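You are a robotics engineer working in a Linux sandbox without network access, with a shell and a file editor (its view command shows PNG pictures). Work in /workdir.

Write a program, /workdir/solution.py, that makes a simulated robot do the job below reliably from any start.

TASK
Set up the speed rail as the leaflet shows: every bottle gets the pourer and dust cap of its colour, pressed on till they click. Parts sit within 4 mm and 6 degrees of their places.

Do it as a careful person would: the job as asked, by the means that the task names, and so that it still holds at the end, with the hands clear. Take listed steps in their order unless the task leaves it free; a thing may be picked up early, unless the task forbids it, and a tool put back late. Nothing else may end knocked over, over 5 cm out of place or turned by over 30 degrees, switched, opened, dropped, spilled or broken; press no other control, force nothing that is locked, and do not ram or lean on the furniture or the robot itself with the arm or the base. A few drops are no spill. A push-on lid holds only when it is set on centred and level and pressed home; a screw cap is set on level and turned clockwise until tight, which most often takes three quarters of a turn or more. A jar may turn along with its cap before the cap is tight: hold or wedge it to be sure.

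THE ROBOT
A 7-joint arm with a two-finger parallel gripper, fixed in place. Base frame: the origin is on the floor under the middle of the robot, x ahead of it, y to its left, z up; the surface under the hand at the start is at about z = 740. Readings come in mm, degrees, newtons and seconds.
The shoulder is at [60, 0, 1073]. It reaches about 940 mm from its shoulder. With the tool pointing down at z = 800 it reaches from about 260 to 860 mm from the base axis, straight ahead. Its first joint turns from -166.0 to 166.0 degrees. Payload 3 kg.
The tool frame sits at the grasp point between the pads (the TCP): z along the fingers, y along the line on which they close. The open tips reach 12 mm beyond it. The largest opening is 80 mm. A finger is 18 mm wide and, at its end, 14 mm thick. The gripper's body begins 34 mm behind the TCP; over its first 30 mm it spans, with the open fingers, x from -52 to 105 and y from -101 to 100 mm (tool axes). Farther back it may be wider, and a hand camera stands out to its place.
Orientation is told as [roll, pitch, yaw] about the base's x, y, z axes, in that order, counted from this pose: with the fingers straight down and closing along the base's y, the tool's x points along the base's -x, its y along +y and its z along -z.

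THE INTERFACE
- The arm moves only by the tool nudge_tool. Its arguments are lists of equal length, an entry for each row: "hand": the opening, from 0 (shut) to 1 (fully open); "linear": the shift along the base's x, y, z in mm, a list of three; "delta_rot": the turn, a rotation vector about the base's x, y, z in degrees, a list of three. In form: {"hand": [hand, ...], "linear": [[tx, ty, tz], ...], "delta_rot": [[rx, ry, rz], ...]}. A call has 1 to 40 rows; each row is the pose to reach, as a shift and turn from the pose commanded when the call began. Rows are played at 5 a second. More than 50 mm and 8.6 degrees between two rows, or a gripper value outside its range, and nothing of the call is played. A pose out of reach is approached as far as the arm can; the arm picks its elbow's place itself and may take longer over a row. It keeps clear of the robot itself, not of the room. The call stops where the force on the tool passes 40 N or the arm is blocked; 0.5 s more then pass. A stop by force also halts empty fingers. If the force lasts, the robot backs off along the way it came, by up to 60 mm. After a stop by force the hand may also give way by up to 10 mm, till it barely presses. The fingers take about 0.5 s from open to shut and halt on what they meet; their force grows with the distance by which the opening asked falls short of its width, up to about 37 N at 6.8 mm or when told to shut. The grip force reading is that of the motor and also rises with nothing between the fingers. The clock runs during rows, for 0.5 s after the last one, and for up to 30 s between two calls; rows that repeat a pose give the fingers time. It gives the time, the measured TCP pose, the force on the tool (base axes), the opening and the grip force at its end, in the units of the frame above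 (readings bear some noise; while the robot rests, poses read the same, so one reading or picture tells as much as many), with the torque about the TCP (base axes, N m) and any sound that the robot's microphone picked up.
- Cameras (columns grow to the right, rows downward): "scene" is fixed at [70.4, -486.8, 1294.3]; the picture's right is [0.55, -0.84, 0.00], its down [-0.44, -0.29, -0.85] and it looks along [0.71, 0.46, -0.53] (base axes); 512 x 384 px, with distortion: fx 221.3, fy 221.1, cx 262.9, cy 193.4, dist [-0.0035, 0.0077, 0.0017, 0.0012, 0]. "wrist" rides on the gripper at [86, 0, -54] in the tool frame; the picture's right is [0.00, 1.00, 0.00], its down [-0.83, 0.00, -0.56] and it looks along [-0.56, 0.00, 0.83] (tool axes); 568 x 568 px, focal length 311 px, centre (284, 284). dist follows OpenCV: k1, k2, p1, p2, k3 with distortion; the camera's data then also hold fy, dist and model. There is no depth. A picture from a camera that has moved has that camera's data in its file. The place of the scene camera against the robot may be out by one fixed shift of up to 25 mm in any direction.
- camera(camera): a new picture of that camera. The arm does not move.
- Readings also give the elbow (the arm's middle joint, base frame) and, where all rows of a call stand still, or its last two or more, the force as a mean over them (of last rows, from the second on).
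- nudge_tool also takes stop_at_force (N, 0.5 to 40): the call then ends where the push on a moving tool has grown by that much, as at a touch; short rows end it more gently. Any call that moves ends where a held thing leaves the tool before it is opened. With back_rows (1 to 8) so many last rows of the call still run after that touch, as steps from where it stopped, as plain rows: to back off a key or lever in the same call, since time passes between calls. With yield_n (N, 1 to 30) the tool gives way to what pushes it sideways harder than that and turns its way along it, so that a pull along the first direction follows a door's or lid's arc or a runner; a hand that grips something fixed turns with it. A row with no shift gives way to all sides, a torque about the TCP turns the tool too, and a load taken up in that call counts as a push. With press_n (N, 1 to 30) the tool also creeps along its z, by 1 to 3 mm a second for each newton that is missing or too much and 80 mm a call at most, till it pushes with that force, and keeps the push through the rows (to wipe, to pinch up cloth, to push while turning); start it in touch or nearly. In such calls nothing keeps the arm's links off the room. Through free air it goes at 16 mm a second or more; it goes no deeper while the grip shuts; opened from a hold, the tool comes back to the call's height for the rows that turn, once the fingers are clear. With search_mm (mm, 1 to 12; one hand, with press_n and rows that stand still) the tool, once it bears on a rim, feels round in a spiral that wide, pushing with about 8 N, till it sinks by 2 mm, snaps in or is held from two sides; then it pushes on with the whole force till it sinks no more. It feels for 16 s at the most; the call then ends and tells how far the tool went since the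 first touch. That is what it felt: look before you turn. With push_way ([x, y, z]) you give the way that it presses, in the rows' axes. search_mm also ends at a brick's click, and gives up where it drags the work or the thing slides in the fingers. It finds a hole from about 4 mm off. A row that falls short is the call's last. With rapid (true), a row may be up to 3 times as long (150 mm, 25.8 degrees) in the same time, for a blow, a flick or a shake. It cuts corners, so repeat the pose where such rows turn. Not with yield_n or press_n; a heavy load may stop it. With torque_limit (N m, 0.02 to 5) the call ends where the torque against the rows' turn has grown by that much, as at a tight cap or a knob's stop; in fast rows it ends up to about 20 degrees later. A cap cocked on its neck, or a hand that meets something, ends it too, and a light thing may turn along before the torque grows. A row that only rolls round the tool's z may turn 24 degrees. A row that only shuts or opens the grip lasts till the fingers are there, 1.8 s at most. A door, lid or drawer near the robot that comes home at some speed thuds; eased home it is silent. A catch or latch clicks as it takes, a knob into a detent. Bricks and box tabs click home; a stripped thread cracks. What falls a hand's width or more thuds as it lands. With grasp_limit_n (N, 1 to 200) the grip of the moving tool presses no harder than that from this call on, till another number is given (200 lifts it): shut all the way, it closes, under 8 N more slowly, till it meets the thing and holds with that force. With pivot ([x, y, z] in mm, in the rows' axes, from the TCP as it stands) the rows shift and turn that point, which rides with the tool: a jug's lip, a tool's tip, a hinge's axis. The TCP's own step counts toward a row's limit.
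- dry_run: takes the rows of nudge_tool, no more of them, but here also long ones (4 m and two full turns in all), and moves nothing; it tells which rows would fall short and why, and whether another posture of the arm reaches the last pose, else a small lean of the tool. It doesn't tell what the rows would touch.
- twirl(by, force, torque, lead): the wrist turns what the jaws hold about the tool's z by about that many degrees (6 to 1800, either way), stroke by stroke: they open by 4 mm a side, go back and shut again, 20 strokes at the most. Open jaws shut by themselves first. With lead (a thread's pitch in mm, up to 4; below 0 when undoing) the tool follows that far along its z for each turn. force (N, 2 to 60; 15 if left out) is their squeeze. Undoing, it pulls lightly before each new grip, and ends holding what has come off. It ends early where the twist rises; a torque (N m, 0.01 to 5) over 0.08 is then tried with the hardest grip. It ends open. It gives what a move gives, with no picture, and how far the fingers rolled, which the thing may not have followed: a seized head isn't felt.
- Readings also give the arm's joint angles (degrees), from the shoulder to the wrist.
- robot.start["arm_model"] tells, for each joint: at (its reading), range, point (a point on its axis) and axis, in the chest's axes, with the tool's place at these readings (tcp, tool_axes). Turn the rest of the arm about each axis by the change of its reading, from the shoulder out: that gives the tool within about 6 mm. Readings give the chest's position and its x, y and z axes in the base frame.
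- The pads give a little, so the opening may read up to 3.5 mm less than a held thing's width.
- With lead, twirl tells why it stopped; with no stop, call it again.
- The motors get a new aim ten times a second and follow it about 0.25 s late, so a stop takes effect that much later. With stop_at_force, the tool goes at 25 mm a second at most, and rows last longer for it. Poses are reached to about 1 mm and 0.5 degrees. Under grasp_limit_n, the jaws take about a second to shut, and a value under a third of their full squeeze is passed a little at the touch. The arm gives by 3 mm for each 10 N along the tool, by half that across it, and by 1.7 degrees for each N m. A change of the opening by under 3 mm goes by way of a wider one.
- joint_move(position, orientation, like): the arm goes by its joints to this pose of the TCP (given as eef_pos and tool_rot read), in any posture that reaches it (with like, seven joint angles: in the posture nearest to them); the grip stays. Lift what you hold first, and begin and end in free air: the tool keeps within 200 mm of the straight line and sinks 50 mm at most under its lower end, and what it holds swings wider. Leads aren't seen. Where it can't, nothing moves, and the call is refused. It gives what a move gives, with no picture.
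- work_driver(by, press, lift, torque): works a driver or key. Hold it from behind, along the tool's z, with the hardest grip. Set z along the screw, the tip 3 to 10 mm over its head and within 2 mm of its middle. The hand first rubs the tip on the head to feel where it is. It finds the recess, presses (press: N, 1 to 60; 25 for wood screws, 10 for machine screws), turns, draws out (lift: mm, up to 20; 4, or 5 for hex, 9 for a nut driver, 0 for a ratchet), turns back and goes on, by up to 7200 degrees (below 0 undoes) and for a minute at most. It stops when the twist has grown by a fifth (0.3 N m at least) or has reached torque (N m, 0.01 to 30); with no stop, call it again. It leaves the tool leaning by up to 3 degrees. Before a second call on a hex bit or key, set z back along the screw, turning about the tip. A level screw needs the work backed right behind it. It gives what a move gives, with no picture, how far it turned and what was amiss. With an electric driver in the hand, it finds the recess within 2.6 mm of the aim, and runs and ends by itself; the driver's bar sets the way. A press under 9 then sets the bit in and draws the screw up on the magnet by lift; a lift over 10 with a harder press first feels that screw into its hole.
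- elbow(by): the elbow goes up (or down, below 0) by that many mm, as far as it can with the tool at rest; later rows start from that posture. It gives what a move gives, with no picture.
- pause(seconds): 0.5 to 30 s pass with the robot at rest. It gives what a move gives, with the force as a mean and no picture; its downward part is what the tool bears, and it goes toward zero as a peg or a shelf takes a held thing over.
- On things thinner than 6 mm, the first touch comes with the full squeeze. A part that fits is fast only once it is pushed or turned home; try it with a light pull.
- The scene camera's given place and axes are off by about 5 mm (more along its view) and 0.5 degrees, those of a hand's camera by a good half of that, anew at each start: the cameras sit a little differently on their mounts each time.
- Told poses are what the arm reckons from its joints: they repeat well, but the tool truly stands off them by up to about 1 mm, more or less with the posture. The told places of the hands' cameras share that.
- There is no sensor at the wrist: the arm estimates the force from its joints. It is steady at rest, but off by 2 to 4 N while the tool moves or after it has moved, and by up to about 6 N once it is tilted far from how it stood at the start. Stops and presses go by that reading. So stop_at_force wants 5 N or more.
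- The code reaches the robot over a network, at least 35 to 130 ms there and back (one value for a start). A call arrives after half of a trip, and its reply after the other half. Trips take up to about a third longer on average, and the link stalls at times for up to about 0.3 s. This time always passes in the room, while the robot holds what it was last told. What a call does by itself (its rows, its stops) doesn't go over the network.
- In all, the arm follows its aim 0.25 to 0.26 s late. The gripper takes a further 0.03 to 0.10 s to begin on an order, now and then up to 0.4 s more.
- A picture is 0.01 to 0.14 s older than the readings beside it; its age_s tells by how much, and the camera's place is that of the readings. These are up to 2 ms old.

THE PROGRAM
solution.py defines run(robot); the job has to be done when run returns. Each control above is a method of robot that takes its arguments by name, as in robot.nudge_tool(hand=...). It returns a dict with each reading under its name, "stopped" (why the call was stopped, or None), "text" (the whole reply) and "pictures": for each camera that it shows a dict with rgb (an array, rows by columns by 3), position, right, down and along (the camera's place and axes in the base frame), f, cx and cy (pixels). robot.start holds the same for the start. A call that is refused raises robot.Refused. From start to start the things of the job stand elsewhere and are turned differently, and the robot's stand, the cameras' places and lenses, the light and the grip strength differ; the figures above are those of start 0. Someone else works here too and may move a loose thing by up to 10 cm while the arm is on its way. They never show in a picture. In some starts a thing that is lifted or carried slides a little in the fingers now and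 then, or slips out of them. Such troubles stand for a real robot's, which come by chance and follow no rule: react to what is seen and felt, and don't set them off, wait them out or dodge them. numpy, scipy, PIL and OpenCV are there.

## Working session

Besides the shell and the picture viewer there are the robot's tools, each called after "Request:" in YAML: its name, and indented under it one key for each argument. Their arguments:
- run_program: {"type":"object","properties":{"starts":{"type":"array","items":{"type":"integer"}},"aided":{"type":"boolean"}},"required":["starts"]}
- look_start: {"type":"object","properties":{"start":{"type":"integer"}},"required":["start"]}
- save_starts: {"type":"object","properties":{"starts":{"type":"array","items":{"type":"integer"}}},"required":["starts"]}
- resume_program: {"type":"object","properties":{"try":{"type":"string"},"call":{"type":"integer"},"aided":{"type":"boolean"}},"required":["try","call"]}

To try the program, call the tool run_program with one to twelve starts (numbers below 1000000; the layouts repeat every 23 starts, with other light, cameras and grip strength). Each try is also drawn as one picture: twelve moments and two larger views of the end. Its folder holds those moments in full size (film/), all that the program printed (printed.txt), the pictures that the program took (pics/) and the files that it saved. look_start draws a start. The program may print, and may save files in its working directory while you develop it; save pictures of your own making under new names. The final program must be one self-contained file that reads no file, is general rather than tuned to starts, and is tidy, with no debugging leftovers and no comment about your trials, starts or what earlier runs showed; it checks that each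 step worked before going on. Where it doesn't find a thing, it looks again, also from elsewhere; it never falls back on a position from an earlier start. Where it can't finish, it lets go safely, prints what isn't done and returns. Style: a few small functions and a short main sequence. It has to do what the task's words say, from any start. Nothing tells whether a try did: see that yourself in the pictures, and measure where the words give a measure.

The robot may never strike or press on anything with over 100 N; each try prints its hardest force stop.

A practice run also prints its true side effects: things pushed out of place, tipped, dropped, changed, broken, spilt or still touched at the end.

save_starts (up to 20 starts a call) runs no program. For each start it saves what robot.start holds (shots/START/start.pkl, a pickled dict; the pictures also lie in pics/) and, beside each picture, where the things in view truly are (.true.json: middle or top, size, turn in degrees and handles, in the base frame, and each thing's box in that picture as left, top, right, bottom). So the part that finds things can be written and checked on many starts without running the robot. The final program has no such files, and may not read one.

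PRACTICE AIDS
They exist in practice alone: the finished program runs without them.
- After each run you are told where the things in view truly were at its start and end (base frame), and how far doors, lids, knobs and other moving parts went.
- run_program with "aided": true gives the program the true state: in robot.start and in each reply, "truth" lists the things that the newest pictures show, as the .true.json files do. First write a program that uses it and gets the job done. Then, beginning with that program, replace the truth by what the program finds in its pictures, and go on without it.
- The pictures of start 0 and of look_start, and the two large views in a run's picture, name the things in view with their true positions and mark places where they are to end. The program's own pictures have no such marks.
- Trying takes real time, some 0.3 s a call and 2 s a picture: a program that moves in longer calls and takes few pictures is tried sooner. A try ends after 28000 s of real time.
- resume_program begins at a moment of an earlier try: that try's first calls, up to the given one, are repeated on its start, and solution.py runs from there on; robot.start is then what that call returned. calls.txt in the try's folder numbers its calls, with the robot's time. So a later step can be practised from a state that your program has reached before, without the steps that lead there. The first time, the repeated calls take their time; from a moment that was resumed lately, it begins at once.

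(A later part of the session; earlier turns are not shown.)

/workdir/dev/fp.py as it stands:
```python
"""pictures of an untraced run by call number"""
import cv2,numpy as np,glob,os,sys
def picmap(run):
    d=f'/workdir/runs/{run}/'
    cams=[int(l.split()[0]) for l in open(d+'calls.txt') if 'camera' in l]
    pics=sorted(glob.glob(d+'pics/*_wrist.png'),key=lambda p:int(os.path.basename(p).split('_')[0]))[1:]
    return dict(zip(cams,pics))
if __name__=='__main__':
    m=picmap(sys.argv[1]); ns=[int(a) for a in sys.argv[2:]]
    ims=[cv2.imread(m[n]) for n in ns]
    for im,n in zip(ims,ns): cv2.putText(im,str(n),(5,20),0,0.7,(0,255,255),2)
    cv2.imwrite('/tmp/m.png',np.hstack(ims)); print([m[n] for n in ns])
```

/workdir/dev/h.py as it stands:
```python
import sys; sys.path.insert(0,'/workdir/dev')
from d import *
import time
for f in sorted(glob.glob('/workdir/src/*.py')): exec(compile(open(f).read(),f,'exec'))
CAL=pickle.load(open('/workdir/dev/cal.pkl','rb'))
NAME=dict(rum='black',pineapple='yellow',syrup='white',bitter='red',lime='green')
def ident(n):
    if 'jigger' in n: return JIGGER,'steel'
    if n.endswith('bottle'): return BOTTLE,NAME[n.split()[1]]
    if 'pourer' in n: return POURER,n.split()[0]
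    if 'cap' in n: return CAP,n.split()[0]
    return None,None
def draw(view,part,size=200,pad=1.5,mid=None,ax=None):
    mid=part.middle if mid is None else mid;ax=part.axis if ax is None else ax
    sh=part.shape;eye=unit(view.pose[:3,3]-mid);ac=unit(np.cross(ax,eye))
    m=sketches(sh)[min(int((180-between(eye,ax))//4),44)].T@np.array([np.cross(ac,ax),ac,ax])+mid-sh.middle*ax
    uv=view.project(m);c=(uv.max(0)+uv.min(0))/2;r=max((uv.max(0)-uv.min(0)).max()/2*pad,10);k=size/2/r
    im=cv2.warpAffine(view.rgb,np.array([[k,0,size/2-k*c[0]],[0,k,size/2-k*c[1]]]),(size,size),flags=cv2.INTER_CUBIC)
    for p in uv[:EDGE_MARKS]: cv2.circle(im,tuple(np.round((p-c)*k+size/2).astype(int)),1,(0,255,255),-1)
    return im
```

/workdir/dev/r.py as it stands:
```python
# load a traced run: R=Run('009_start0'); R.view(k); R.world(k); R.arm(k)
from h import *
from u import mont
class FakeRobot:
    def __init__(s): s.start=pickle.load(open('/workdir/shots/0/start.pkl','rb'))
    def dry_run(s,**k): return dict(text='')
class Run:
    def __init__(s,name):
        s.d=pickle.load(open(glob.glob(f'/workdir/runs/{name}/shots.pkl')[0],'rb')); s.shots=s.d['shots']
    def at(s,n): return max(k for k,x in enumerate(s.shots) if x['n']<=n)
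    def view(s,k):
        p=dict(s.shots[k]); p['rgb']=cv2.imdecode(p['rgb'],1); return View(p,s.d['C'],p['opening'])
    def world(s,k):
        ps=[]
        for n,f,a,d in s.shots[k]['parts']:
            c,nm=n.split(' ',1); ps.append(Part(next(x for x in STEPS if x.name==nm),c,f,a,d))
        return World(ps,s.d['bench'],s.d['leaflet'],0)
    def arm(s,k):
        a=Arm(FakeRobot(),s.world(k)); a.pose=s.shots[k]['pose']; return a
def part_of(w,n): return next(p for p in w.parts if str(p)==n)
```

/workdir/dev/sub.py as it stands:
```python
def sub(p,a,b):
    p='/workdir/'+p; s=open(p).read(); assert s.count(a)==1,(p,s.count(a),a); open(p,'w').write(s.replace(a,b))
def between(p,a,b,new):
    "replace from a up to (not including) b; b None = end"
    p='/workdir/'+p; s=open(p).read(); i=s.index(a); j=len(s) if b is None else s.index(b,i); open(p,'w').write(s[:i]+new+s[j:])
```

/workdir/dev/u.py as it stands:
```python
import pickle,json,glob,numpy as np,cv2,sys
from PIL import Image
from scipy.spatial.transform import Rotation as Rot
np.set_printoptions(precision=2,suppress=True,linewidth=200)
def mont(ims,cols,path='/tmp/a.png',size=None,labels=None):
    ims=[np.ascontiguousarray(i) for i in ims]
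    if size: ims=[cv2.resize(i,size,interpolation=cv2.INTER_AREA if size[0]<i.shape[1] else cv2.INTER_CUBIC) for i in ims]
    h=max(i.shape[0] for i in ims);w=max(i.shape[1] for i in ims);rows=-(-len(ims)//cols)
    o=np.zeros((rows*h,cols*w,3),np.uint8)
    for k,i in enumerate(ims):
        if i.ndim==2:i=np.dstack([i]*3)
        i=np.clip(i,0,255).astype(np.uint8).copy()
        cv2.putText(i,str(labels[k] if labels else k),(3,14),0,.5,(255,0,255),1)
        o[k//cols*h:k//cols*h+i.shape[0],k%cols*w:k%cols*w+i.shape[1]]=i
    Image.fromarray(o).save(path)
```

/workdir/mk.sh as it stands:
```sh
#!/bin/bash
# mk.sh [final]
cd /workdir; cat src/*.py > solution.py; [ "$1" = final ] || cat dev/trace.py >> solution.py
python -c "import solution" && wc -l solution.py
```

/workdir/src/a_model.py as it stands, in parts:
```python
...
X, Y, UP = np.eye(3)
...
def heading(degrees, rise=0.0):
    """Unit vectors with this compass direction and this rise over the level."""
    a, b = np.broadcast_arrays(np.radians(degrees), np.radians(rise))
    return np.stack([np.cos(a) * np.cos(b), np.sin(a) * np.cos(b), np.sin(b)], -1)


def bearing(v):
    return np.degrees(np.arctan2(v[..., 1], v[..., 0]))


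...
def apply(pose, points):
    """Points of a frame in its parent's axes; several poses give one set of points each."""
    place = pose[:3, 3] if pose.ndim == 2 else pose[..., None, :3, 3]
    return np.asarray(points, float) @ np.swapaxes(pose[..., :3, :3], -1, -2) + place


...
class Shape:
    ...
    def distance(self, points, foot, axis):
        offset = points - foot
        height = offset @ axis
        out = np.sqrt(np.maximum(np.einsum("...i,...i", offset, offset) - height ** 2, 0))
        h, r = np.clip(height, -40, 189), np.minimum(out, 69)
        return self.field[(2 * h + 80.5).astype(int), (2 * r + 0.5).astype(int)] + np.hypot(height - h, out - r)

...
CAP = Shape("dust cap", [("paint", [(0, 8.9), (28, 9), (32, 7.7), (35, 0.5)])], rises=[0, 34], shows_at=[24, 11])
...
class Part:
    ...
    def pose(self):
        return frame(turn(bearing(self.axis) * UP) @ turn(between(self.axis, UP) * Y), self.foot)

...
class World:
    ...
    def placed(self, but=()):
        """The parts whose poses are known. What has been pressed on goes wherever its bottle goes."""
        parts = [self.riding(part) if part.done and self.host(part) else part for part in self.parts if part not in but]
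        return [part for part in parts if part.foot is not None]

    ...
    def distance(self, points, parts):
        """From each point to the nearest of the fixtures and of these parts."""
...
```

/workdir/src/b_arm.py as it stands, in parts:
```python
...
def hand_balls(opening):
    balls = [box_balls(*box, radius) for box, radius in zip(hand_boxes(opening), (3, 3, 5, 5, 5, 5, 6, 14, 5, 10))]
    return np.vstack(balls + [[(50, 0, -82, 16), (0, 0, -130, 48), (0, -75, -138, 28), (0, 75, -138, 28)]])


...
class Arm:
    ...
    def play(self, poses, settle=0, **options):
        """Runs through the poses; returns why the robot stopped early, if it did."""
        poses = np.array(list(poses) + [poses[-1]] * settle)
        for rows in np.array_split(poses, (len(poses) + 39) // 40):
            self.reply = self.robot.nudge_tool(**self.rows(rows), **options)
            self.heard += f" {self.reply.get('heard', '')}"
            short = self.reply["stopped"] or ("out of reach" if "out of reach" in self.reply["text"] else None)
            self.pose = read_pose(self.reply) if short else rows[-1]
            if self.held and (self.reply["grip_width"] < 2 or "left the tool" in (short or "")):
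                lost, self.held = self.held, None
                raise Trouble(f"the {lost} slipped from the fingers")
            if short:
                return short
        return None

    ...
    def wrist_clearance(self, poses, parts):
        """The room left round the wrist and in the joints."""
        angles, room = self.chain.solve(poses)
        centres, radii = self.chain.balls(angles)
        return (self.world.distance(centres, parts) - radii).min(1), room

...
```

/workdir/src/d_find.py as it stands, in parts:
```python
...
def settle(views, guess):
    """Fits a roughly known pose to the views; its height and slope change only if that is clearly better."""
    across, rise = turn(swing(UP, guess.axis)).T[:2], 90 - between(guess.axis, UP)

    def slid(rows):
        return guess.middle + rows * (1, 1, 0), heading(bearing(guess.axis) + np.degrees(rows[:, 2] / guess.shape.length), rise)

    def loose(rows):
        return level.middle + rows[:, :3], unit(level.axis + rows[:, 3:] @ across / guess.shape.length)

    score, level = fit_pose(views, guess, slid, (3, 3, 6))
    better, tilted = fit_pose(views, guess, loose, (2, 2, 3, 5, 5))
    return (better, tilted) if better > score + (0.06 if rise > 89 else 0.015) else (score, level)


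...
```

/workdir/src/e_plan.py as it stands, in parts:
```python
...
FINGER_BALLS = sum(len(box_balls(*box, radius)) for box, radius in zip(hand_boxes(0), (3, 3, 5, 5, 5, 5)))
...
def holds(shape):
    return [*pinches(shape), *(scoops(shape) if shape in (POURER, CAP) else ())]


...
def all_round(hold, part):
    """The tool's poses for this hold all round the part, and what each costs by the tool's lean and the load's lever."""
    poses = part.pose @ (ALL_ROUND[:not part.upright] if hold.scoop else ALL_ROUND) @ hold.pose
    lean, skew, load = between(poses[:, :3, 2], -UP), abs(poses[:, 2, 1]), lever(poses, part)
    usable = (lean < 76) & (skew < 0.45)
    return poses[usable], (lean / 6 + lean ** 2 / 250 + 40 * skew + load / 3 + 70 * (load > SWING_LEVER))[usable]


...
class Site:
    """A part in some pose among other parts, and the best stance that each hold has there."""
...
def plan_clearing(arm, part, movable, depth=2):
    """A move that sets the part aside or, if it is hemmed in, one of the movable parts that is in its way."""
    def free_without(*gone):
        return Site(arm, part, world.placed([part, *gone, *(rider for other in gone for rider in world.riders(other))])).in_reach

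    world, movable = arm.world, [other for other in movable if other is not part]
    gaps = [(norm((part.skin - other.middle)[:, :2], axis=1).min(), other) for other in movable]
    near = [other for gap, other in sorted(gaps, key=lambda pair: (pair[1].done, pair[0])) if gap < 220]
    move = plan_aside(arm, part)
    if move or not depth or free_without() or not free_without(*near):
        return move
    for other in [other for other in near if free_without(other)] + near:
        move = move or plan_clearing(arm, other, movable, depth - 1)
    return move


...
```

```bash
cd /workdir && cat > /tmp/a10.py <<'E'
import sys; sys.path[:0]=['/workdir/dev']
from r import *
R=Run('035_start920011'); a=R.arm(R.at(360)); w=a.world; p=part_of(w,'yellow dust cap'); f0=p.middle-17.5*UP; f0[2]=740
def d(h):
    sl = np.degrees(np.arctan2(-h.pose[0, 2], -h.pose[2, 2])); q = h.pose[:3, 3] + 3 * h.pose[:3, 2]; return 'h%.0f/s%.0f/o%.0f'%(q[2],sl,q[0])
for out in (-3,0,2,4,8,12):
  for dz in (0,-1):
    p.foot,p.axis=f0+out*heading(bearing(f0))+dz*UP,UP
    s=Site(a,p,[]); print(out,dz,[(round(h.cost+s.stance(h).cost),d(h)) for h in holds(CAP) if s.stance(h).cost<np.inf][:9])
p.foot=f0
for h in holds(CAP):
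    if h.scoop or not d(h).startswith('h24') or not d(h).endswith(('o0','o-0')): continue
    poses,c=all_round(h,p)
    if not len(poses): continue
    wr,j=a.wrist_clearance(poses,[]); k=j.argmax(); b=hand_balls(0)[FINGER_BALLS:]
    print(d(h),'joints %.1f wrist %.1f body %.1f'%(j[k],wr[k],(w.distance(apply(poses[k],b[:,:3]),[])-b[:,3]).min()))
m=plan_clearing(a,p,[o for o in w.placed() if not o.done]); print(m.part,m.cost)
E
python /tmp/a10.py; cat dev/t11.py; cat dev/t14.py
```

```text
-3 0 [(48, 'h24/s50/o0'), (51, 'h24/s50/o3'), (54, 'h24/s50/o6')]
-3 -1 [(53, 'h24/s50/o0'), (57, 'h24/s50/o3'), (60, 'h24/s50/o6')]
0 0 [(50, 'h24/s50/o0'), (53, 'h24/s50/o3'), (55, 'h24/s50/o6')]
0 -1 [(56, 'h24/s50/o0'), (58, 'h24/s50/o3'), (61, 'h24/s50/o6')]
2 0 [(53, 'h24/s50/o0'), (54, 'h24/s50/o3'), (56, 'h24/s50/o6')]
2 -1 [(59, 'h24/s50/o0'), (60, 'h24/s50/o3'), (62, 'h24/s50/o6')]
4 0 [(59, 'h24/s50/o0'), (57, 'h24/s50/o3'), (58, 'h24/s50/o6')]
4 -1 [(69, 'h24/s50/o0'), (62, 'h24/s50/o3'), (63, 'h24/s50/o6')]
8 0 [(63, 'h24/s50/o6')]
8 -1 [(70, 'h24/s50/o6')]
12 0 []
12 -1 []
h24/s-0/o0 joints -1.0 wrist -69.7 body 0.3
h24/s-10/o0 joints -1.0 wrist 67.4 body 3.2
h24/s10/o0 joints -1.0 wrist -158.7 body -2.6
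h24/s-20/o0 joints -1.0 wrist -18.0 body 9.1
h24/s20/o0 joints -1.0 wrist -406.4 body -2.9
h24/s-30/o0 joints 0.0 wrist 76.9 body -7.7
h24/s30/o0 joints 0.1 wrist 76.8 body -7.7
h24/s-40/o0 joints 16.1 wrist 1.4 body -20.7
h24/s40/o0 joints 16.1 wrist 1.2 body -6.6
h24/s-50/o0 joints 16.5 wrist -35.1 body -32.0
h24/s50/o0 joints 16.4 wrist -35.3 body -7.6
h24/s-60/o0 joints 9.4 wrist 50.5 body -48.6
h24/s60/o0 joints 9.4 wrist 50.5 body -7.1
h24/s-70/o0 joints 10.3 wrist 21.6 body -64.9
h24/s70/o0 joints 10.2 wrist 21.6 body -18.7
black bottle 0.15674177685323454
from t10 import *
T=[time.time()]
def attempt(arm,eyes,m):
    w=arm.world;p=m.part;loc=lambda p:'%s%s'%(apply(inv(w.bench),p.foot).round()[:2],'' if p.upright else ' L%.0f'%wrap(bearing(p.axis)-bearing(w.bench[:3,0])))
    if m.cost>SHOW[0]: print('  ',p,loc(p),'->','SEAT' if m.goal.done else loc(m.goal),desc((m.hold,m.pick,m.drop)),'%.0fs'%(time.time()-T[0]),flush=True)
    p.foot,p.axis,p.done=m.goal.foot,m.goal.axis,m.goal.done;p.moves+=1;T[0]=time.time()
SHOW=[125]
import h;h.attempt=attempt
class E:
    def __getattr__(s,k): return lambda *a:None
if __name__=='__main__':
  for s in map(int,sys.argv[1:]):
    w,arm=setup(s%23);s>22 and perturb(w,s);T0=time.time();print(s);set_up_rail(arm,E())
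    print('   moves',sum(p.moves for p in w.parts),'%.0fs'%(time.time()-T0),'LEFT',[str(p) for p in w.parts if not p.done])
# lists the planned grasps whose fingers come within 1.2 mm of a fixture
from t11 import *
import t11
def attempt2(arm,eyes,m):
    b=np.vstack([hand_balls(w)[:FINGER_BALLS] for w in (m.pick.opening,round(m.hold.width))])
    left=(arm.world.distance(apply(m.pick.pose,b[:,:3]),[])-b[:,3]).min()
    if left<1.2 or abs(m.hold.pose[0,3])==3: print(' |',m.part,'SEAT' if m.goal.done else 'aside',desc((m.hold,m.pick,m.drop)),'room %.1f'%left,end='')
    t11.attempt(arm,eyes,m)
h.attempt=attempt2; SHOW[0]=1e9
for s in map(int,sys.argv[1:]):
    w,arm=setup(s%23);s>22 and perturb(w,s);print(s,end='');set_up_rail(arm,E())
    print(' moves',sum(p.moves for p in w.parts),'LEFT',[str(p) for p in w.parts if not p.done],flush=True)
```

```bash
cd /workdir && python - <<'E'
import sys; sys.path.insert(0,'dev')
from sub import sub
sub('src/e_plan.py','if gap < 220]','if gap < 330]')
sub('src/d_find.py','''    return (better, tilted) if better > score + (0.06 if rise > 89 else 0.015) else (score, level)
''','''    score, found = (better, tilted) if better > score + (0.06 if rise > 89 else 0.015) else (score, level)
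    stands = norm(found.axis - UP) * guess.shape.length < 3
    return score, found.at(found.middle, UP) if stands else found
''')
E
./mk.sh final; cd dev; time timeout 570 ./par.sh t14.py $(seq 0 22) | sort -n | cut -c1-230
```

```text
1608 solution.py
0 moves 15 LEFT []
1 moves 22 LEFT []
2 moves 22 LEFT []
3 moves 22 LEFT []
4 moves 17 LEFT []
5 moves 24 LEFT []
6 moves 21 LEFT []
7 moves 19 LEFT []
8 moves 20 LEFT []
9 | white dust cap aside h24 sl-0 off3.0 cost 4+12+4 lean 2 op 16 room 3.0 moves 22 LEFT []
10 moves 18 LEFT []
11 moves 22 LEFT []
12 moves 18 LEFT []
13 moves 26 LEFT []
14 moves 19 LEFT []
15 | red dust cap SEAT h24 sl-0 off3.0 cost 4+13+1 lean 0 op 16 room 2.1 moves 16 LEFT []
16 moves 19 LEFT []
17 | red bottle aside h60 sl-90 off0.0 cost 40+10+4 lean 1 op 16 room 18.3 moves 21 LEFT []
18 moves 20 LEFT []
19 moves 23 LEFT []
20 moves 18 LEFT []
21 | green bottle aside h60 sl-90 off0.0 cost 40+8+4 lean 0 op 16 room 16.1 moves 22 LEFT []
22 | green bottle aside h22 sl-100 off3.0 cost 91+140+17 lean 24 op 5 room -1.8 moves 20 LEFT []
real	9m6.525s
user	13m29.333s
sys	0m0.820s
```

```bash
cd /workdir && ./mk.sh final && cp solution.py dev/final_v5.py && grep -n -E "open\(|pickle|truth|_log|DRILL|look_closely" solution.py; awk 'length>140' solution.py | wc -l
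```

```text
1608 solution.py
1
```

Request:
run_program:
  starts: [575011,575019,575010,575012,575017,575018]

```text
start 575011: the program ran to its end; ended at 1548 s after 1049 calls; force stops 0; side effects: none; picture: runs/036_start575011/film.png
truly, at the start (base frame, mm): small rum bottle middle [643.0, -399.0, 822.0], turned 140.0 degrees; small pineapple bottle middle [723.0, 137.0, 822.0], turned 82.0 degrees; small syrup bottle middle [459.0, -413.0, 812.0], turned 110.0 degrees; small bitter bottle middle [571.0, 238.0, 822.0], turned 129.0 degrees; small lime bottle middle [747.0, 219.0, 822.0], turned 154.0 degrees; short jigger middle [733.0, -544.0, 781.0], turned -73.0 degrees; black pourer middle [751.0, -209.0, 780.0], turned -73.0 degrees; black dust cap middle [442.0, -66.0, 758.0], turned -132.0 degrees; yellow pourer middle [739.0, -9.0, 780.0], turned 49.0 degrees; yellow dust cap middle [828.0, -428.0, 758.0], turned -88.0 degrees; white pourer middle [585.0, 12.0, 767.0], turned -121.0 degrees; white dust cap middle [733.0, -144.0, 768.0], turned -23.0 degrees; red pourer middle [546.0, -250.0, 780.0], turned 4.0 degrees; red dust cap middle [796.0, -423.0, 758.0], turned -174.0 degrees; green pourer middle [434.0, -273.0, 757.0], turned -84.0 degrees; green dust cap middle [651.0, -469.0, 768.0], turned -161.0 degrees
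truly, at the end (base frame, mm): small rum bottle middle [665.0, 55.0, 830.0], turned -88.0 degrees; small pineapple bottle middle [664.0, -16.0, 830.0], turned -89.0 degrees; small syrup bottle middle [664.0, -89.0, 830.0], turned -91.0 degrees; small bitter bottle middle [665.0, -161.0, 830.0], turned -88.0 degrees; small lime bottle middle [664.0, -233.0, 830.0], turned -90.0 degrees; short jigger middle [664.0, -300.0, 799.0], turned 16.0 degrees; black pourer middle [665.0, 55.0, 912.0], turned -51.0 degrees; black dust cap middle [665.0, 55.0, 932.0], turned -116.0 degrees; yellow pourer middle [664.0, -16.0, 912.0], turned 116.0 degrees; yellow dust cap middle [664.0, -16.0, 932.0], turned 21.0 degrees; white pourer middle [664.0, -89.0, 912.0], turned -105.0 degrees; white dust cap middle [664.0, -89.0, 932.0], turned 0.0 degrees; red pourer middle [665.0, -161.0, 912.0], turned -41.0 degrees; red dust cap middle [665.0, -161.0, 932.0], turned -165.0 degrees; green pourer middle [664.0, -233.0, 912.0], turned 172.0 degrees; green dust cap middle [664.0, -233.0, 932.0], turned -153.0 degrees
The speed rail is set up.

start 575019: the program ran to its end; ended at 1506 s after 1005 calls; force stops 0; side effects: none; picture: runs/036_start575019/film.png
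truly, at the start (base frame, mm): small rum bottle middle [841.0, 123.0, 766.0], turned -136.0 degrees; small pineapple bottle middle [267.0, 450.0, 812.0], turned -64.0 degrees; small syrup bottle middle [570.0, 286.0, 822.0], turned 78.0 degrees; small bitter bottle middle [173.0, 548.0, 812.0], turned -159.0 degrees; small lime bottle middle [265.0, 688.0, 822.0], turned 120.0 degrees; short jigger middle [837.0, 423.0, 760.0], turned -45.0 degrees; black pourer middle [352.0, 379.0, 755.0], turned -40.0 degrees; black dust cap middle [703.0, 253.0, 768.0], turned 7.0 degrees; yellow pourer middle [199.0, 648.0, 780.0], turned 148.0 degrees; yellow dust cap middle [733.0, 217.0, 768.0], turned 50.0 degrees; white pourer middle [540.0, 571.0, 780.0], turned -111.0 degrees; white dust cap middle [406.0, 308.0, 758.0], turned -9.0 degrees; red pourer middle [450.0, 693.0, 780.0], turned 51.0 degrees; red dust cap middle [477.0, 245.0, 758.0], turned 149.0 degrees; green pourer middle [448.0, 428.0, 780.0], turned -121.0 degrees; green dust cap middle [651.0, 470.0, 768.0], turned -114.0 degrees
truly, at the end (base frame, mm): small rum bottle middle [395.0, 613.0, 830.0], turned -45.0 degrees; small pineapple bottle middle [446.0, 564.0, 830.0], turned -46.0 degrees; small syrup bottle middle [497.0, 513.0, 830.0], turned -45.0 degrees; small bitter bottle middle [548.0, 462.0, 830.0], turned -45.0 degrees; small lime bottle middle [599.0, 411.0, 830.0], turned -41.0 degrees; short jigger middle [646.0, 364.0, 799.0], turned 45.0 degrees; black pourer middle [395.0, 613.0, 912.0], turned 113.0 degrees; black dust cap middle [395.0, 613.0, 932.0], turned 81.0 degrees; yellow pourer middle [446.0, 564.0, 912.0], turned 156.0 degrees; yellow dust cap middle [446.0,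 564.0, 932.0], turned 86.0 degrees; white pourer middle [497.0, 513.0, 912.0], turned -81.0 degrees; white dust cap middle [497.0, 513.0, 932.0], turned 7.0 degrees; red pourer middle [548.0, 462.0, 912.0], turned -16.0 degrees; red dust cap middle [548.0, 462.0, 932.0], turned 149.0 degrees; green pourer middle [599.0, 411.0, 912.0], turned -148.0 degrees; green dust cap middle [599.0, 411.0, 932.0], turned -144.0 degrees
The speed rail is set up.

start 575010: the program ran to its end; ended at 1397 s after 917 calls; force stops 0; side effects: none; picture: runs/036_start575010/film.png
truly, at the start (base frame, mm): small rum bottle middle [910.0, 235.0, 822.0], turned 55.0 degrees; small pineapple bottle middle [285.0, 713.0, 812.0], turned 110.0 degrees; small syrup bottle middle [549.0, 156.0, 812.0], turned -37.0 degrees; small bitter bottle middle [349.0, 578.0, 822.0], turned 115.0 degrees; small lime bottle middle [457.0, 658.0, 822.0], turned -51.0 degrees; short jigger middle [458.0, 249.0, 760.0], turned 133.0 degrees; black pourer middle [262.0, 605.0, 780.0], turned -56.0 degrees; black dust cap middle [832.0, 129.0, 768.0], turned -41.0 degrees; yellow pourer middle [355.0, 745.0, 770.0], turned -39.0 degrees; yellow dust cap middle [644.0, 474.0, 768.0], turned 153.0 degrees; white pourer middle [496.0, 376.0, 780.0], turned -168.0 degrees; white dust cap middle [349.0, 375.0, 758.0], turned 52.0 degrees; red pourer middle [532.0, 612.0, 780.0], turned -81.0 degrees; red dust cap middle [642.0, 267.0, 768.0], turned 12.0 degrees; green pourer middle [480.0, 743.0, 770.0], turned 144.0 degrees; green dust cap middle [744.0, 110.0, 768.0], turned -22.0 degrees
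truly, at the end (base frame, mm): small rum bottle middle [466.0, 545.0, 830.0], turned -47.0 degrees; small pineapple bottle middle [518.0, 494.0, 830.0], turned -46.0 degrees; small syrup bottle middle [568.0, 441.0, 830.0], turned -45.0 degrees; small bitter bottle middle [618.0, 392.0, 830.0], turned -47.0 degrees; small lime bottle middle [671.0, 340.0, 830.0], turned -44.0 degrees; short jigger middle [718.0, 292.0, 799.0], turned 30.0 degrees; black pourer middle [466.0, 545.0, 912.0], turned -71.0 degrees; black dust cap middle [466.0, 545.0, 932.0], turned 4.0 degrees; yellow pourer middle [518.0, 494.0, 912.0], turned -17.0 degrees; yellow dust cap middle [518.0, 494.0, 932.0], turned 158.0 degrees; white pourer middle [568.0, 441.0, 912.0], turned 148.0 degrees; white dust cap middle [568.0, 441.0, 932.0], turned 45.0 degrees; red pourer middle [618.0, 392.0, 912.0], turned -95.0 degrees; red dust cap middle [618.0, 392.0, 932.0], turned -21.0 degrees; green pourer middle [671.0, 340.0, 912.0], turned -111.0 degrees; green dust cap middle [671.0, 340.0, 932.0], turned -6.0 degrees
Trying again: the fingers missed the white dust cap.
The speed rail is set up.

start 575012: the program ran to its end; ended at 1490 s after 1022 calls; force stops 0; side effects: none; picture: runs/036_start575012/film.png
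truly, at the start (base frame, mm): small rum bottle middle [752.0, 147.0, 822.0], turned -45.0 degrees; small pineapple bottle middle [321.0, 431.0, 812.0], turned -81.0 degrees; small syrup bottle middle [795.0, 226.0, 822.0], turned -83.0 degrees; small bitter bottle middle [252.0, 503.0, 812.0], turned 41.0 degrees; small lime bottle middle [422.0, 766.0, 822.0], turned -37.0 degrees; short jigger middle [565.0, 195.0, 760.0], turned 133.0 degrees; black pourer middle [450.0, 511.0, 780.0], turned 82.0 degrees; black dust cap middle [752.0, 302.0, 768.0], turned -2.0 degrees; yellow pourer middle [511.0, 379.0, 780.0], turned 110.0 degrees; yellow dust cap middle [607.0, 313.0, 768.0], turned 72.0 degrees; white pourer middle [764.0, 466.0, 780.0], turned -121.0 degrees; white dust cap middle [520.0, 457.0, 768.0], turned 120.0 degrees; red pourer middle [309.0, 648.0, 780.0], turned -145.0 degrees; red dust cap middle [729.0, 254.0, 768.0], turned 24.0 degrees; green pourer middle [359.0, 823.0, 770.0], turned 164.0 degrees; green dust cap middle [652.0, 539.0, 768.0], turned 50.0 degrees
truly, at the end (base frame, mm): small rum bottle middle [465.0, 615.0, 830.0], turned -44.0 degrees; small pineapple bottle middle [517.0, 565.0, 830.0], turned -46.0 degrees; small syrup bottle middle [569.0, 514.0, 830.0], turned -44.0 degrees; small bitter bottle middle [618.0, 463.0, 830.0], turned -43.0 degrees; small lime bottle middle [670.0, 412.0, 830.0], turned -46.0 degrees; short jigger middle [716.0, 365.0, 799.0], turned 0.0 degrees; black pourer middle [465.0, 615.0, 912.0], turned 98.0 degrees; black dust cap middle [465.0, 615.0, 932.0], turned -68.0 degrees; yellow pourer middle [517.0, 565.0, 912.0], turned 72.0 degrees; yellow dust cap middle [517.0, 565.0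, 932.0], turned -135.0 degrees; white pourer middle [569.0, 514.0, 912.0], turned 38.0 degrees; white dust cap middle [569.0, 514.0, 932.0], turned 101.0 degrees; red pourer middle [618.0, 463.0, 912.0], turned 129.0 degrees; red dust cap middle [618.0, 463.0, 932.0], turned 39.0 degrees; green pourer middle [670.0, 412.0, 912.0], turned -136.0 degrees; green dust cap middle [670.0, 412.0, 932.0], turned 38.0 degrees
Trying again: the green dust cap slipped from the fingers.
Trying again: the red pourer slipped from the fingers.
Trying again: the yellow dust cap slipped from the fingers.
The speed rail is set up.

start 575017: the program ran to its end; ended at 1523 s after 951 calls; force stops 0; side effects: none; picture: runs/036_start575017/film.png
truly, at the start (base frame, mm): small rum bottle middle [723.0, -391.0, 822.0], turned 131.0 degrees; small pineapple bottle middle [580.0, 356.0, 822.0], turned -103.0 degrees; small syrup bottle middle [873.0, -351.0, 812.0], turned 42.0 degrees; small bitter bottle middle [706.0, 445.0, 766.0], turned 0.0 degrees; small lime bottle middle [859.0, 314.0, 812.0], turned 31.0 degrees; short jigger middle [493.0, -324.0, 760.0], turned -84.0 degrees; black pourer middle [517.0, 208.0, 770.0], turned 44.0 degrees; black dust cap middle [645.0, 143.0, 768.0], turned -10.0 degrees; yellow pourer middle [796.0, 168.0, 780.0], turned 165.0 degrees; yellow dust cap middle [511.0, -246.0, 758.0], turned 2.0 degrees; white pourer middle [509.0, -138.0, 770.0], turned 17.0 degrees; white dust cap middle [709.0, -322.0, 768.0], turned 7.0 degrees; red pourer middle [520.0, 38.0, 770.0], turned 172.0 degrees; red dust cap middle [791.0, -426.0, 758.0], turned 112.0 degrees; green pourer middle [849.0, 219.0, 770.0], turned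 91.0 degrees; green dust cap middle [821.0, -129.0, 768.0], turned 47.0 degrees
truly, at the end (base frame, mm): small rum bottle middle [715.0, 156.0, 830.0], turned -88.0 degrees; small pineapple bottle middle [714.0, 83.0, 830.0], turned -89.0 degrees; small syrup bottle middle [715.0, 11.0, 830.0], turned -91.0 degrees; small bitter bottle middle [715.0, -60.0, 830.0], turned -90.0 degrees; small lime bottle middle [715.0, -133.0, 830.0], turned -89.0 degrees; short jigger middle [715.0, -200.0, 799.0], turned 165.0 degrees; black pourer middle [715.0, 156.0, 912.0], turned 51.0 degrees; black dust cap middle [715.0, 156.0, 932.0], turned -11.0 degrees; yellow pourer middle [714.0, 83.0, 912.0], turned -157.0 degrees; yellow dust cap middle [714.0, 83.0, 932.0], turned 18.0 degrees; white pourer middle [715.0, 11.0, 912.0], turned 77.0 degrees; white dust cap middle [715.0, 11.0, 932.0], turned 24.0 degrees; red pourer middle [715.0, -60.0, 912.0], turned 119.0 degrees; red dust cap middle [715.0, -60.0, 932.0], turned 167.0 degrees; green pourer middle [715.0, -133.0, 912.0], turned 76.0 degrees; green dust cap middle [715.0, -133.0, 932.0], turned 25.0 degrees
The speed rail is set up.

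start 575018: the program ran to its end; ended at 1461 s after 958 calls; force stops 0; side effects: none; picture: runs/036_start575018/film.png
truly, at the start (base frame, mm): small rum bottle middle [892.0, 134.0, 766.0], turned -135.0 degrees; small pineapple bottle middle [327.0, 617.0, 822.0], turned -57.0 degrees; small syrup bottle middle [483.0, 371.0, 822.0], turned -122.0 degrees; small bitter bottle middle [311.0, 737.0, 822.0], turned 5.0 degrees; small lime bottle middle [485.0, 653.0, 822.0], turned -72.0 degrees; short jigger middle [747.0, 168.0, 791.0], turned 137.0 degrees; black pourer middle [403.0, 758.0, 780.0], turned 38.0 degrees; black dust cap middle [327.0, 380.0, 758.0], turned -51.0 degrees; yellow pourer middle [300.0, 433.0, 755.0], turned 45.0 degrees; yellow dust cap middle [552.0, 346.0, 768.0], turned -22.0 degrees; white pourer middle [730.0, 396.0, 780.0], turned 9.0 degrees; white dust cap middle [577.0, 192.0, 768.0], turned 145.0 degrees; red pourer middle [208.0, 580.0, 780.0], turned 34.0 degrees; red dust cap middle [577.0, 298.0, 768.0], turned 19.0 degrees; green pourer middle [255.0, 640.0, 780.0], turned -70.0 degrees; green dust cap middle [401.0, 340.0, 758.0], turned 36.0 degrees
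truly, at the end (base frame, mm): small rum bottle middle [431.0, 579.0, 830.0], turned -45.0 degrees; small pineapple bottle middle [481.0, 528.0, 830.0], turned -45.0 degrees; small syrup bottle middle [533.0, 479.0, 830.0], turned -45.0 degrees; small bitter bottle middle [584.0, 426.0, 830.0], turned -45.0 degrees; small lime bottle middle [634.0, 376.0, 830.0], turned -44.0 degrees; short jigger middle [681.0, 328.0, 799.0], turned 115.0 degrees; black pourer middle [431.0, 579.0, 912.0], turned 15.0 degrees; black dust cap middle [431.0, 579.0, 932.0], turned -9.0 degrees; yellow pourer middle [481.0, 528.0, 912.0], turned 165.0 degrees; yellow dust cap middle [481.0, 528.0, 932.0], turned -37.0 degrees; white pourer middle [533.0, 479.0, 912.0], turned -22.0 degrees; white dust cap middle [533.0, 479.0, 932.0], turned 167.0 degrees; red pourer middle [584.0, 426.0, 912.0], turned 12.0 degrees; red dust cap middle [584.0, 426.0, 932.0], turned 26.0 degrees; green pourer middle [634.0, 376.0, 912.0], turned -138.0 degrees; green dust cap middle [634.0, 376.0, 932.0], turned 5.0 degrees
Trying again: the yellow pourer slipped from the fingers.
The speed rail is set up.
```

Request:
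run_program:
  starts: [575020,575021,575022,575009,575015,575014]

```text
start 575020: the program ran to its end; ended at 1420 s after 972 calls; force stops 0; side effects: none; picture: runs/037_start575020/film.png
truly, at the start (base frame, mm): small rum bottle middle [721.0, -543.0, 812.0], turned 136.0 degrees; small pineapple bottle middle [552.0, 223.0, 822.0], turned 40.0 degrees; small syrup bottle middle [649.0, -410.0, 822.0], turned -174.0 degrees; small bitter bottle middle [660.0, 233.0, 822.0], turned -21.0 degrees; small lime bottle middle [781.0, 173.0, 822.0], turned 14.0 degrees; short jigger middle [820.0, -434.0, 781.0], turned -51.0 degrees; black pourer middle [495.0, 86.0, 780.0], turned -110.0 degrees; black dust cap middle [736.0, -446.0, 768.0], turned 90.0 degrees; yellow pourer middle [437.0, 47.0, 770.0], turned -155.0 degrees; yellow dust cap middle [468.0, -309.0, 758.0], turned 169.0 degrees; white pourer middle [437.0, -236.0, 770.0], turned 154.0 degrees; white dust cap middle [447.0, -139.0, 758.0], turned 86.0 degrees; red pourer middle [757.0, 51.0, 780.0], turned -109.0 degrees; red dust cap middle [536.0, -114.0, 768.0], turned 154.0 degrees; green pourer middle [587.0, 65.0, 767.0], turned 78.0 degrees; green dust cap middle [734.0, -309.0, 768.0], turned 0.0 degrees
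truly, at the end (base frame, mm): small rum bottle middle [664.0, 56.0, 830.0], turned -90.0 degrees; small pineapple bottle middle [664.0, -17.0, 830.0], turned -89.0 degrees; small syrup bottle middle [663.0, -89.0, 830.0], turned -87.0 degrees; small bitter bottle middle [663.0, -161.0, 830.0], turned -90.0 degrees; small lime bottle middle [664.0, -233.0, 830.0], turned -91.0 degrees; short jigger middle [664.0, -300.0, 799.0], turned 9.0 degrees; black pourer middle [664.0, 56.0, 912.0], turned -103.0 degrees; black dust cap middle [664.0, 56.0, 932.0], turned 115.0 degrees; yellow pourer middle [664.0, -17.0, 912.0], turned 159.0 degrees; yellow dust cap middle [664.0, -17.0, 932.0], turned -154.0 degrees; white pourer middle [663.0, -89.0, 912.0], turned 136.0 degrees; white dust cap middle [663.0, -89.0, 932.0], turned 95.0 degrees; red pourer middle [663.0, -161.0, 912.0], turned 179.0 degrees; red dust cap middle [663.0, -161.0, 932.0], turned 39.0 degrees; green pourer middle [664.0, -233.0, 912.0], turned 120.0 degrees; green dust cap middle [664.0, -233.0, 932.0], turned -7.0 degrees
Trying again: the yellow pourer slipped from the fingers.
The speed rail is set up.

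start 575021: the program ran to its end; ended at 1343 s after 931 calls; force stops 0; side effects: none; picture: runs/037_start575021/film.png
truly, at the start (base frame, mm): small rum bottle middle [815.0, -310.0, 812.0], turned -148.0 degrees; small pineapple bottle middle [462.0, 143.0, 812.0], turned -152.0 degrees; small syrup bottle middle [396.0, -69.0, 766.0], turned -92.0 degrees; small bitter bottle middle [768.0, 327.0, 822.0], turned 136.0 degrees; small lime bottle middle [704.0, 459.0, 765.0], turned -6.0 degrees; short jigger middle [767.0, -157.0, 791.0], turned 13.0 degrees; black pourer middle [751.0, 104.0, 780.0], turned 64.0 degrees; black dust cap middle [594.0, -373.0, 768.0], turned -159.0 degrees; yellow pourer middle [566.0, 283.0, 780.0], turned 99.0 degrees; yellow dust cap middle [727.0, -227.0, 768.0], turned 114.0 degrees; white pourer middle [752.0, 31.0, 780.0], turned 82.0 degrees; white dust cap middle [481.0, -161.0, 758.0], turned -160.0 degrees; red pourer middle [465.0, 8.0, 770.0], turned -81.0 degrees; red dust cap middle [637.0, -354.0, 768.0], turned -155.0 degrees; green pourer middle [551.0, -150.0, 780.0], turned 50.0 degrees; green dust cap middle [592.0, 83.0, 768.0], turned 137.0 degrees
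truly, at the end (base frame, mm): small rum bottle middle [663.0, 156.0, 830.0], turned -91.0 degrees; small pineapple bottle middle [664.0, 83.0, 830.0], turned -90.0 degrees; small syrup bottle middle [663.0, 11.0, 830.0], turned -91.0 degrees; small bitter bottle middle [664.0, -61.0, 830.0], turned -90.0 degrees; small lime bottle middle [664.0, -133.0, 830.0], turned -91.0 degrees; short jigger middle [665.0, -199.0, 799.0], turned -55.0 degrees; black pourer middle [663.0, 156.0, 912.0], turned 56.0 degrees; black dust cap middle [663.0, 156.0, 932.0], turned -122.0 degrees; yellow pourer middle [664.0, 83.0, 912.0], turned 121.0 degrees; yellow dust cap middle [664.0, 83.0, 932.0], turned 99.0 degrees; white pourer middle [663.0, 11.0, 912.0], turned 128.0 degrees; white dust cap middle [663.0, 11.0, 932.0], turned -159.0 degrees; red pourer middle [664.0, -61.0, 912.0], turned -126.0 degrees; red dust cap middle [664.0, -61.0, 932.0], turned -131.0 degrees; green pourer middle [664.0, -133.0, 912.0], turned 4.0 degrees; green dust cap middle [664.0, -133.0, 932.0], turned 161.0 degrees
The speed rail is set up.

start 575022: the program ran to its end; ended at 1309 s after 893 calls; force stops 0; side effects: none; picture: runs/037_start575022/film.png
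truly, at the start (base frame, mm): small rum bottle middle [722.0, -542.0, 812.0], turned -34.0 degrees; small pineapple bottle middle [624.0, 199.0, 822.0], turned -23.0 degrees; small syrup bottle middle [636.0, -496.0, 822.0], turned -33.0 degrees; small bitter bottle middle [740.0, 255.0, 822.0], turned -24.0 degrees; small lime bottle middle [885.0, 124.0, 765.0], turned -93.0 degrees; short jigger middle [755.0, -264.0, 791.0], turned -126.0 degrees; black pourer middle [471.0, -122.0, 770.0], turned 139.0 degrees; black dust cap middle [795.0, -391.0, 758.0], turned -68.0 degrees; yellow pourer middle [494.0, 43.0, 780.0], turned 122.0 degrees; yellow dust cap middle [552.0, -472.0, 768.0], turned -35.0 degrees; white pourer middle [476.0, -296.0, 770.0], turned -36.0 degrees; white dust cap middle [501.0, -218.0, 768.0], turned -87.0 degrees; red pourer middle [763.0, -9.0, 780.0], turned -15.0 degrees; red dust cap middle [525.0, -355.0, 768.0], turned 39.0 degrees; green pourer middle [750.0, -101.0, 780.0], turned 159.0 degrees; green dust cap middle [565.0, 22.0, 768.0], turned -7.0 degrees
truly, at the end (base frame, mm): small rum bottle middle [663.0, 56.0, 830.0], turned -94.0 degrees; small pineapple bottle middle [664.0, -16.0, 830.0], turned -90.0 degrees; small syrup bottle middle [664.0, -88.0, 830.0], turned -90.0 degrees; small bitter bottle middle [665.0, -160.0, 830.0], turned -89.0 degrees; small lime bottle middle [664.0, -232.0, 830.0], turned -90.0 degrees; short jigger middle [665.0, -299.0, 799.0], turned 166.0 degrees; black pourer middle [663.0, 56.0, 912.0], turned 154.0 degrees; black dust cap middle [663.0, 56.0, 932.0], turned -90.0 degrees; yellow pourer middle [664.0, -16.0, 912.0], turned 77.0 degrees; yellow dust cap middle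 [664.0, -16.0, 932.0], turned 2.0 degrees; white pourer middle [664.0, -88.0, 912.0], turned -22.0 degrees; white dust cap middle [664.0, -88.0, 932.0], turned -74.0 degrees; red pourer middle [665.0, -160.0, 912.0], turned -14.0 degrees; red dust cap middle [665.0, -160.0, 932.0], turned 107.0 degrees; green pourer middle [664.0, -232.0, 912.0], turned 77.0 degrees; green dust cap middle [664.0, -232.0, 932.0], turned -38.0 degrees
The speed rail is set up.

start 575009: the program ran to its end; ended at 1835 s after 1245 calls; force stops 0; side effects: none; picture: runs/037_start575009/film.png
truly, at the start (base frame, mm): small rum bottle middle [930.0, 21.0, 765.0], turned -123.0 degrees; small pineapple bottle middle [439.0, 189.0, 765.0], turned -43.0 degrees; small syrup bottle middle [812.0, 194.0, 822.0], turned -36.0 degrees; small bitter bottle middle [271.0, 525.0, 822.0], turned -82.0 degrees; small lime bottle middle [492.0, 725.0, 812.0], turned 145.0 degrees; short jigger middle [732.0, 408.0, 791.0], turned -102.0 degrees; black pourer middle [602.0, 545.0, 780.0], turned 124.0 degrees; black dust cap middle [680.0, 33.0, 758.0], turned -176.0 degrees; yellow pourer middle [327.0, 669.0, 770.0], turned -53.0 degrees; yellow dust cap middle [738.0, 117.0, 768.0], turned -92.0 degrees; white pourer middle [663.0, 478.0, 780.0], turned 68.0 degrees; white dust cap middle [527.0, 307.0, 768.0], turned -131.0 degrees; red pourer middle [617.0, 247.0, 780.0], turned 77.0 degrees; red dust cap middle [892.0, 129.0, 768.0], turned -36.0 degrees; green pourer middle [311.0, 402.0, 770.0], turned -69.0 degrees; green dust cap middle [802.0, 304.0, 768.0], turned -99.0 degrees
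truly, at the end (base frame, mm): small rum bottle middle [501.0, 509.0, 830.0], turned -46.0 degrees; small pineapple bottle middle [553.0, 459.0, 830.0], turned -44.0 degrees; small syrup bottle middle [603.0, 407.0, 830.0], turned -46.0 degrees; small bitter bottle middle [654.0, 356.0, 830.0], turned -45.0 degrees; small lime bottle middle [705.0, 305.0, 830.0], turned -44.0 degrees; short jigger middle [1128.0, -108.0, 760.0], turned 141.0 degrees; black pourer middle [501.0, 509.0, 912.0], turned 154.0 degrees; black dust cap middle [501.0, 509.0, 932.0], turned -156.0 degrees; yellow pourer middle [553.0, 459.0, 912.0], turned -108.0 degrees; yellow dust cap middle [553.0, 459.0, 932.0], turned -122.0 degrees; white pourer middle [603.0, 407.0, 912.0], turned 54.0 degrees; white dust cap middle [603.0, 407.0, 932.0], turned -107.0 degrees; red pourer middle [654.0, 356.0, 912.0], turned 47.0 degrees; red dust cap middle [654.0, 356.0, 932.0], turned -16.0 degrees; green pourer middle [705.0, 305.0, 912.0], turned -129.0 degrees; green dust cap middle [705.0, 305.0, 932.0], turned -142.0 degrees
Trying again: the green bottle was about to slip from the fingers.
Trying again: the green dust cap slipped from the fingers.
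Trying again: the steel jigger slipped from the fingers.
Not done: steel jigger.

start 575015: the program ran to its end; ended at 1119 s after 793 calls; force stops 0; side effects: none; picture: runs/037_start575015/film.png
truly, at the start (base frame, mm): small rum bottle middle [735.0, -394.0, 822.0], turned 20.0 degrees; small pineapple bottle middle [455.0, 227.0, 812.0], turned -26.0 degrees; small syrup bottle middle [560.0, -235.0, 822.0], turned 74.0 degrees; small bitter bottle middle [830.0, 272.0, 812.0], turned 107.0 degrees; small lime bottle middle [524.0, 329.0, 822.0], turned 168.0 degrees; short jigger middle [572.0, -163.0, 791.0], turned -87.0 degrees; black pourer middle [454.0, 83.0, 770.0], turned 57.0 degrees; black dust cap middle [467.0, 38.0, 758.0], turned -133.0 degrees; yellow pourer middle [617.0, 266.0, 780.0], turned 167.0 degrees; yellow dust cap middle [495.0, -376.0, 768.0], turned 15.0 degrees; white pourer middle [431.0, -271.0, 770.0], turned 12.0 degrees; white dust cap middle [450.0, -129.0, 758.0], turned -93.0 degrees; red pourer middle [483.0, -84.0, 770.0], turned 102.0 degrees; red dust cap middle [558.0, 44.0, 768.0], turned -18.0 degrees; green pourer middle [547.0, -24.0, 780.0], turned -16.0 degrees; green dust cap middle [550.0, -331.0, 768.0], turned -62.0 degrees
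truly, at the end (base frame, mm): small rum bottle middle [665.0, 155.0, 830.0], turned -91.0 degrees; small pineapple bottle middle [664.0, 84.0, 830.0], turned -92.0 degrees; small syrup bottle middle [664.0, 10.0, 830.0], turned -88.0 degrees; small bitter bottle middle [664.0, -62.0, 830.0], turned -90.0 degrees; small lime bottle middle [663.0, -133.0, 830.0], turned -89.0 degrees; short jigger middle [664.0, -200.0, 799.0], turned -117.0 degrees; black pourer middle [665.0, 155.0, 912.0], turned 104.0 degrees; black dust cap middle [665.0, 155.0, 932.0], turned -126.0 degrees; yellow pourer middle [664.0, 84.0, 912.0], turned -126.0 degrees; yellow dust cap middle [664.0, 84.0, 932.0], turned 36.0 degrees; white pourer middle [664.0, 10.0, 912.0], turned -2.0 degrees; white dust cap middle [664.0, 10.0, 932.0], turned -77.0 degrees; red pourer middle [664.0, -62.0, 912.0], turned 57.0 degrees; red dust cap middle [664.0, -62.0, 932.0], turned -51.0 degrees; green pourer middle [663.0, -133.0, 912.0], turned -31.0 degrees; green dust cap middle [663.0, -133.0, 932.0], turned -54.0 degrees
The speed rail is set up.

start 575014: the program ran to its end; ended at 1384 s after 951 calls; force stops 0; side effects: none; picture: runs/037_start575014/film.png
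truly, at the start (base frame, mm): small rum bottle middle [830.0, -105.0, 812.0], turned -50.0 degrees; small pineapple bottle middle [466.0, 214.0, 812.0], turned 14.0 degrees; small syrup bottle middle [746.0, 16.0, 822.0], turned 3.0 degrees; small bitter bottle middle [576.0, 523.0, 822.0], turned 117.0 degrees; small lime bottle middle [702.0, 479.0, 822.0], turned -62.0 degrees; short jigger middle [603.0, -219.0, 781.0], turned -170.0 degrees; black pourer middle [802.0, 427.0, 770.0], turned 176.0 degrees; black dust cap middle [738.0, 239.0, 768.0], turned -32.0 degrees; yellow pourer middle [676.0, 610.0, 770.0], turned -115.0 degrees; yellow dust cap middle [467.0, -89.0, 758.0], turned 19.0 degrees; white pourer middle [479.0, 500.0, 770.0], turned 146.0 degrees; white dust cap middle [580.0, 163.0, 768.0], turned -22.0 degrees; red pourer middle [455.0, 107.0, 770.0], turned 91.0 degrees; red dust cap middle [731.0, -223.0, 758.0], turned -125.0 degrees; green pourer middle [586.0, 261.0, 767.0], turned -175.0 degrees; green dust cap middle [798.0, 125.0, 759.0], turned 91.0 degrees
truly, at the end (base frame, mm): small rum bottle middle [664.0, 354.0, 830.0], turned -90.0 degrees; small pineapple bottle middle [664.0, 282.0, 830.0], turned -91.0 degrees; small syrup bottle middle [664.0, 211.0, 830.0], turned -90.0 degrees; small bitter bottle middle [665.0, 139.0, 830.0], turned -91.0 degrees; small lime bottle middle [664.0, 67.0, 830.0], turned -90.0 degrees; short jigger middle [664.0, 1.0, 799.0], turned 159.0 degrees; black pourer middle [664.0, 354.0, 912.0], turned 18.0 degrees; black dust cap middle [664.0, 354.0, 932.0], turned 22.0 degrees; yellow pourer middle [664.0, 282.0, 912.0], turned -9.0 degrees; yellow dust cap middle [664.0, 282.0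, 932.0], turned 52.0 degrees; white pourer middle [664.0, 211.0, 912.0], turned -169.0 degrees; white dust cap middle [664.0, 211.0, 932.0], turned -6.0 degrees; red pourer middle [665.0, 139.0, 912.0], turned 121.0 degrees; red dust cap middle [665.0, 139.0, 932.0], turned -50.0 degrees; green pourer middle [664.0, 67.0, 912.0], turned -82.0 degrees; green dust cap middle [664.0, 67.0, 932.0], turned -158.0 degrees
The speed rail is set up.
```

```bash
cd /workdir && cat > dev/picks.py <<'E'
import sys; sys.path[:0]=['/workdir/dev']
from fp import *
r=sys.argv[1]; m=picmap(r); ns=list(m)
L=[l.split() for l in open(f'/workdir/runs/{r}/calls.txt')]
name={int(l[0]):l[3] for l in L}
picks=[n for n in ns if all(name.get(n+k)=='nudge_tool' for k in (1,2,3))]
ims=[]
for n in picks:
    im=cv2.resize(cv2.imread(m[n]),(150,150),interpolation=cv2.INTER_AREA); cv2.putText(im,str(n),(3,14),0,.5,(255,255,0),1); ims.append(im)
while len(ims)%11: ims.append(0*ims[0])
cv2.imwrite('/tmp/m.png',np.vstack([np.hstack(ims[i:i+11]) for i in range(0,len(ims),11)]))
print('pauses',[n for n in name if name[n]=='pause'])
E
python dev/picks.py 036_start575010; n=$(grep pause runs/036_start575010/calls.txt | head -1 | cut -d' ' -f1); sed -n "$((n-14)),$((n+12))p" runs/036_start575010/calls.txt | tr '\n' ';'
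```

```text
pauses [302]
288 429.6 s nudge_tool;289 429.8 s camera;290 429.9 s dry_run;291 431.8 s nudge_tool;292 431.9 s camera;293 444.6 s dry_run;294 446.3 s nudge_tool;295 448.5 s nudge_tool;296 448.6 s camera;297 451.5 s nudge_tool;298 453.6 s nudge_tool;299 454.8 s nudge_tool;300 456.2 s nudge_tool;301 458.1 s nudge_tool;302 461.7 s pause;303 462.0 s dry_run;304 464.8 s nudge_tool;305 466.2 s nudge_tool;306 466.4 s camera;307 466.6 s dry_run;308 469.2 s nudge_tool;309 469.3 s camera;310 469.4 s dry_run;311 471.3 s nudge_tool;312 471.4 s camera;313 472.4 s dry_run;314 474.6 s nudge_tool;
```

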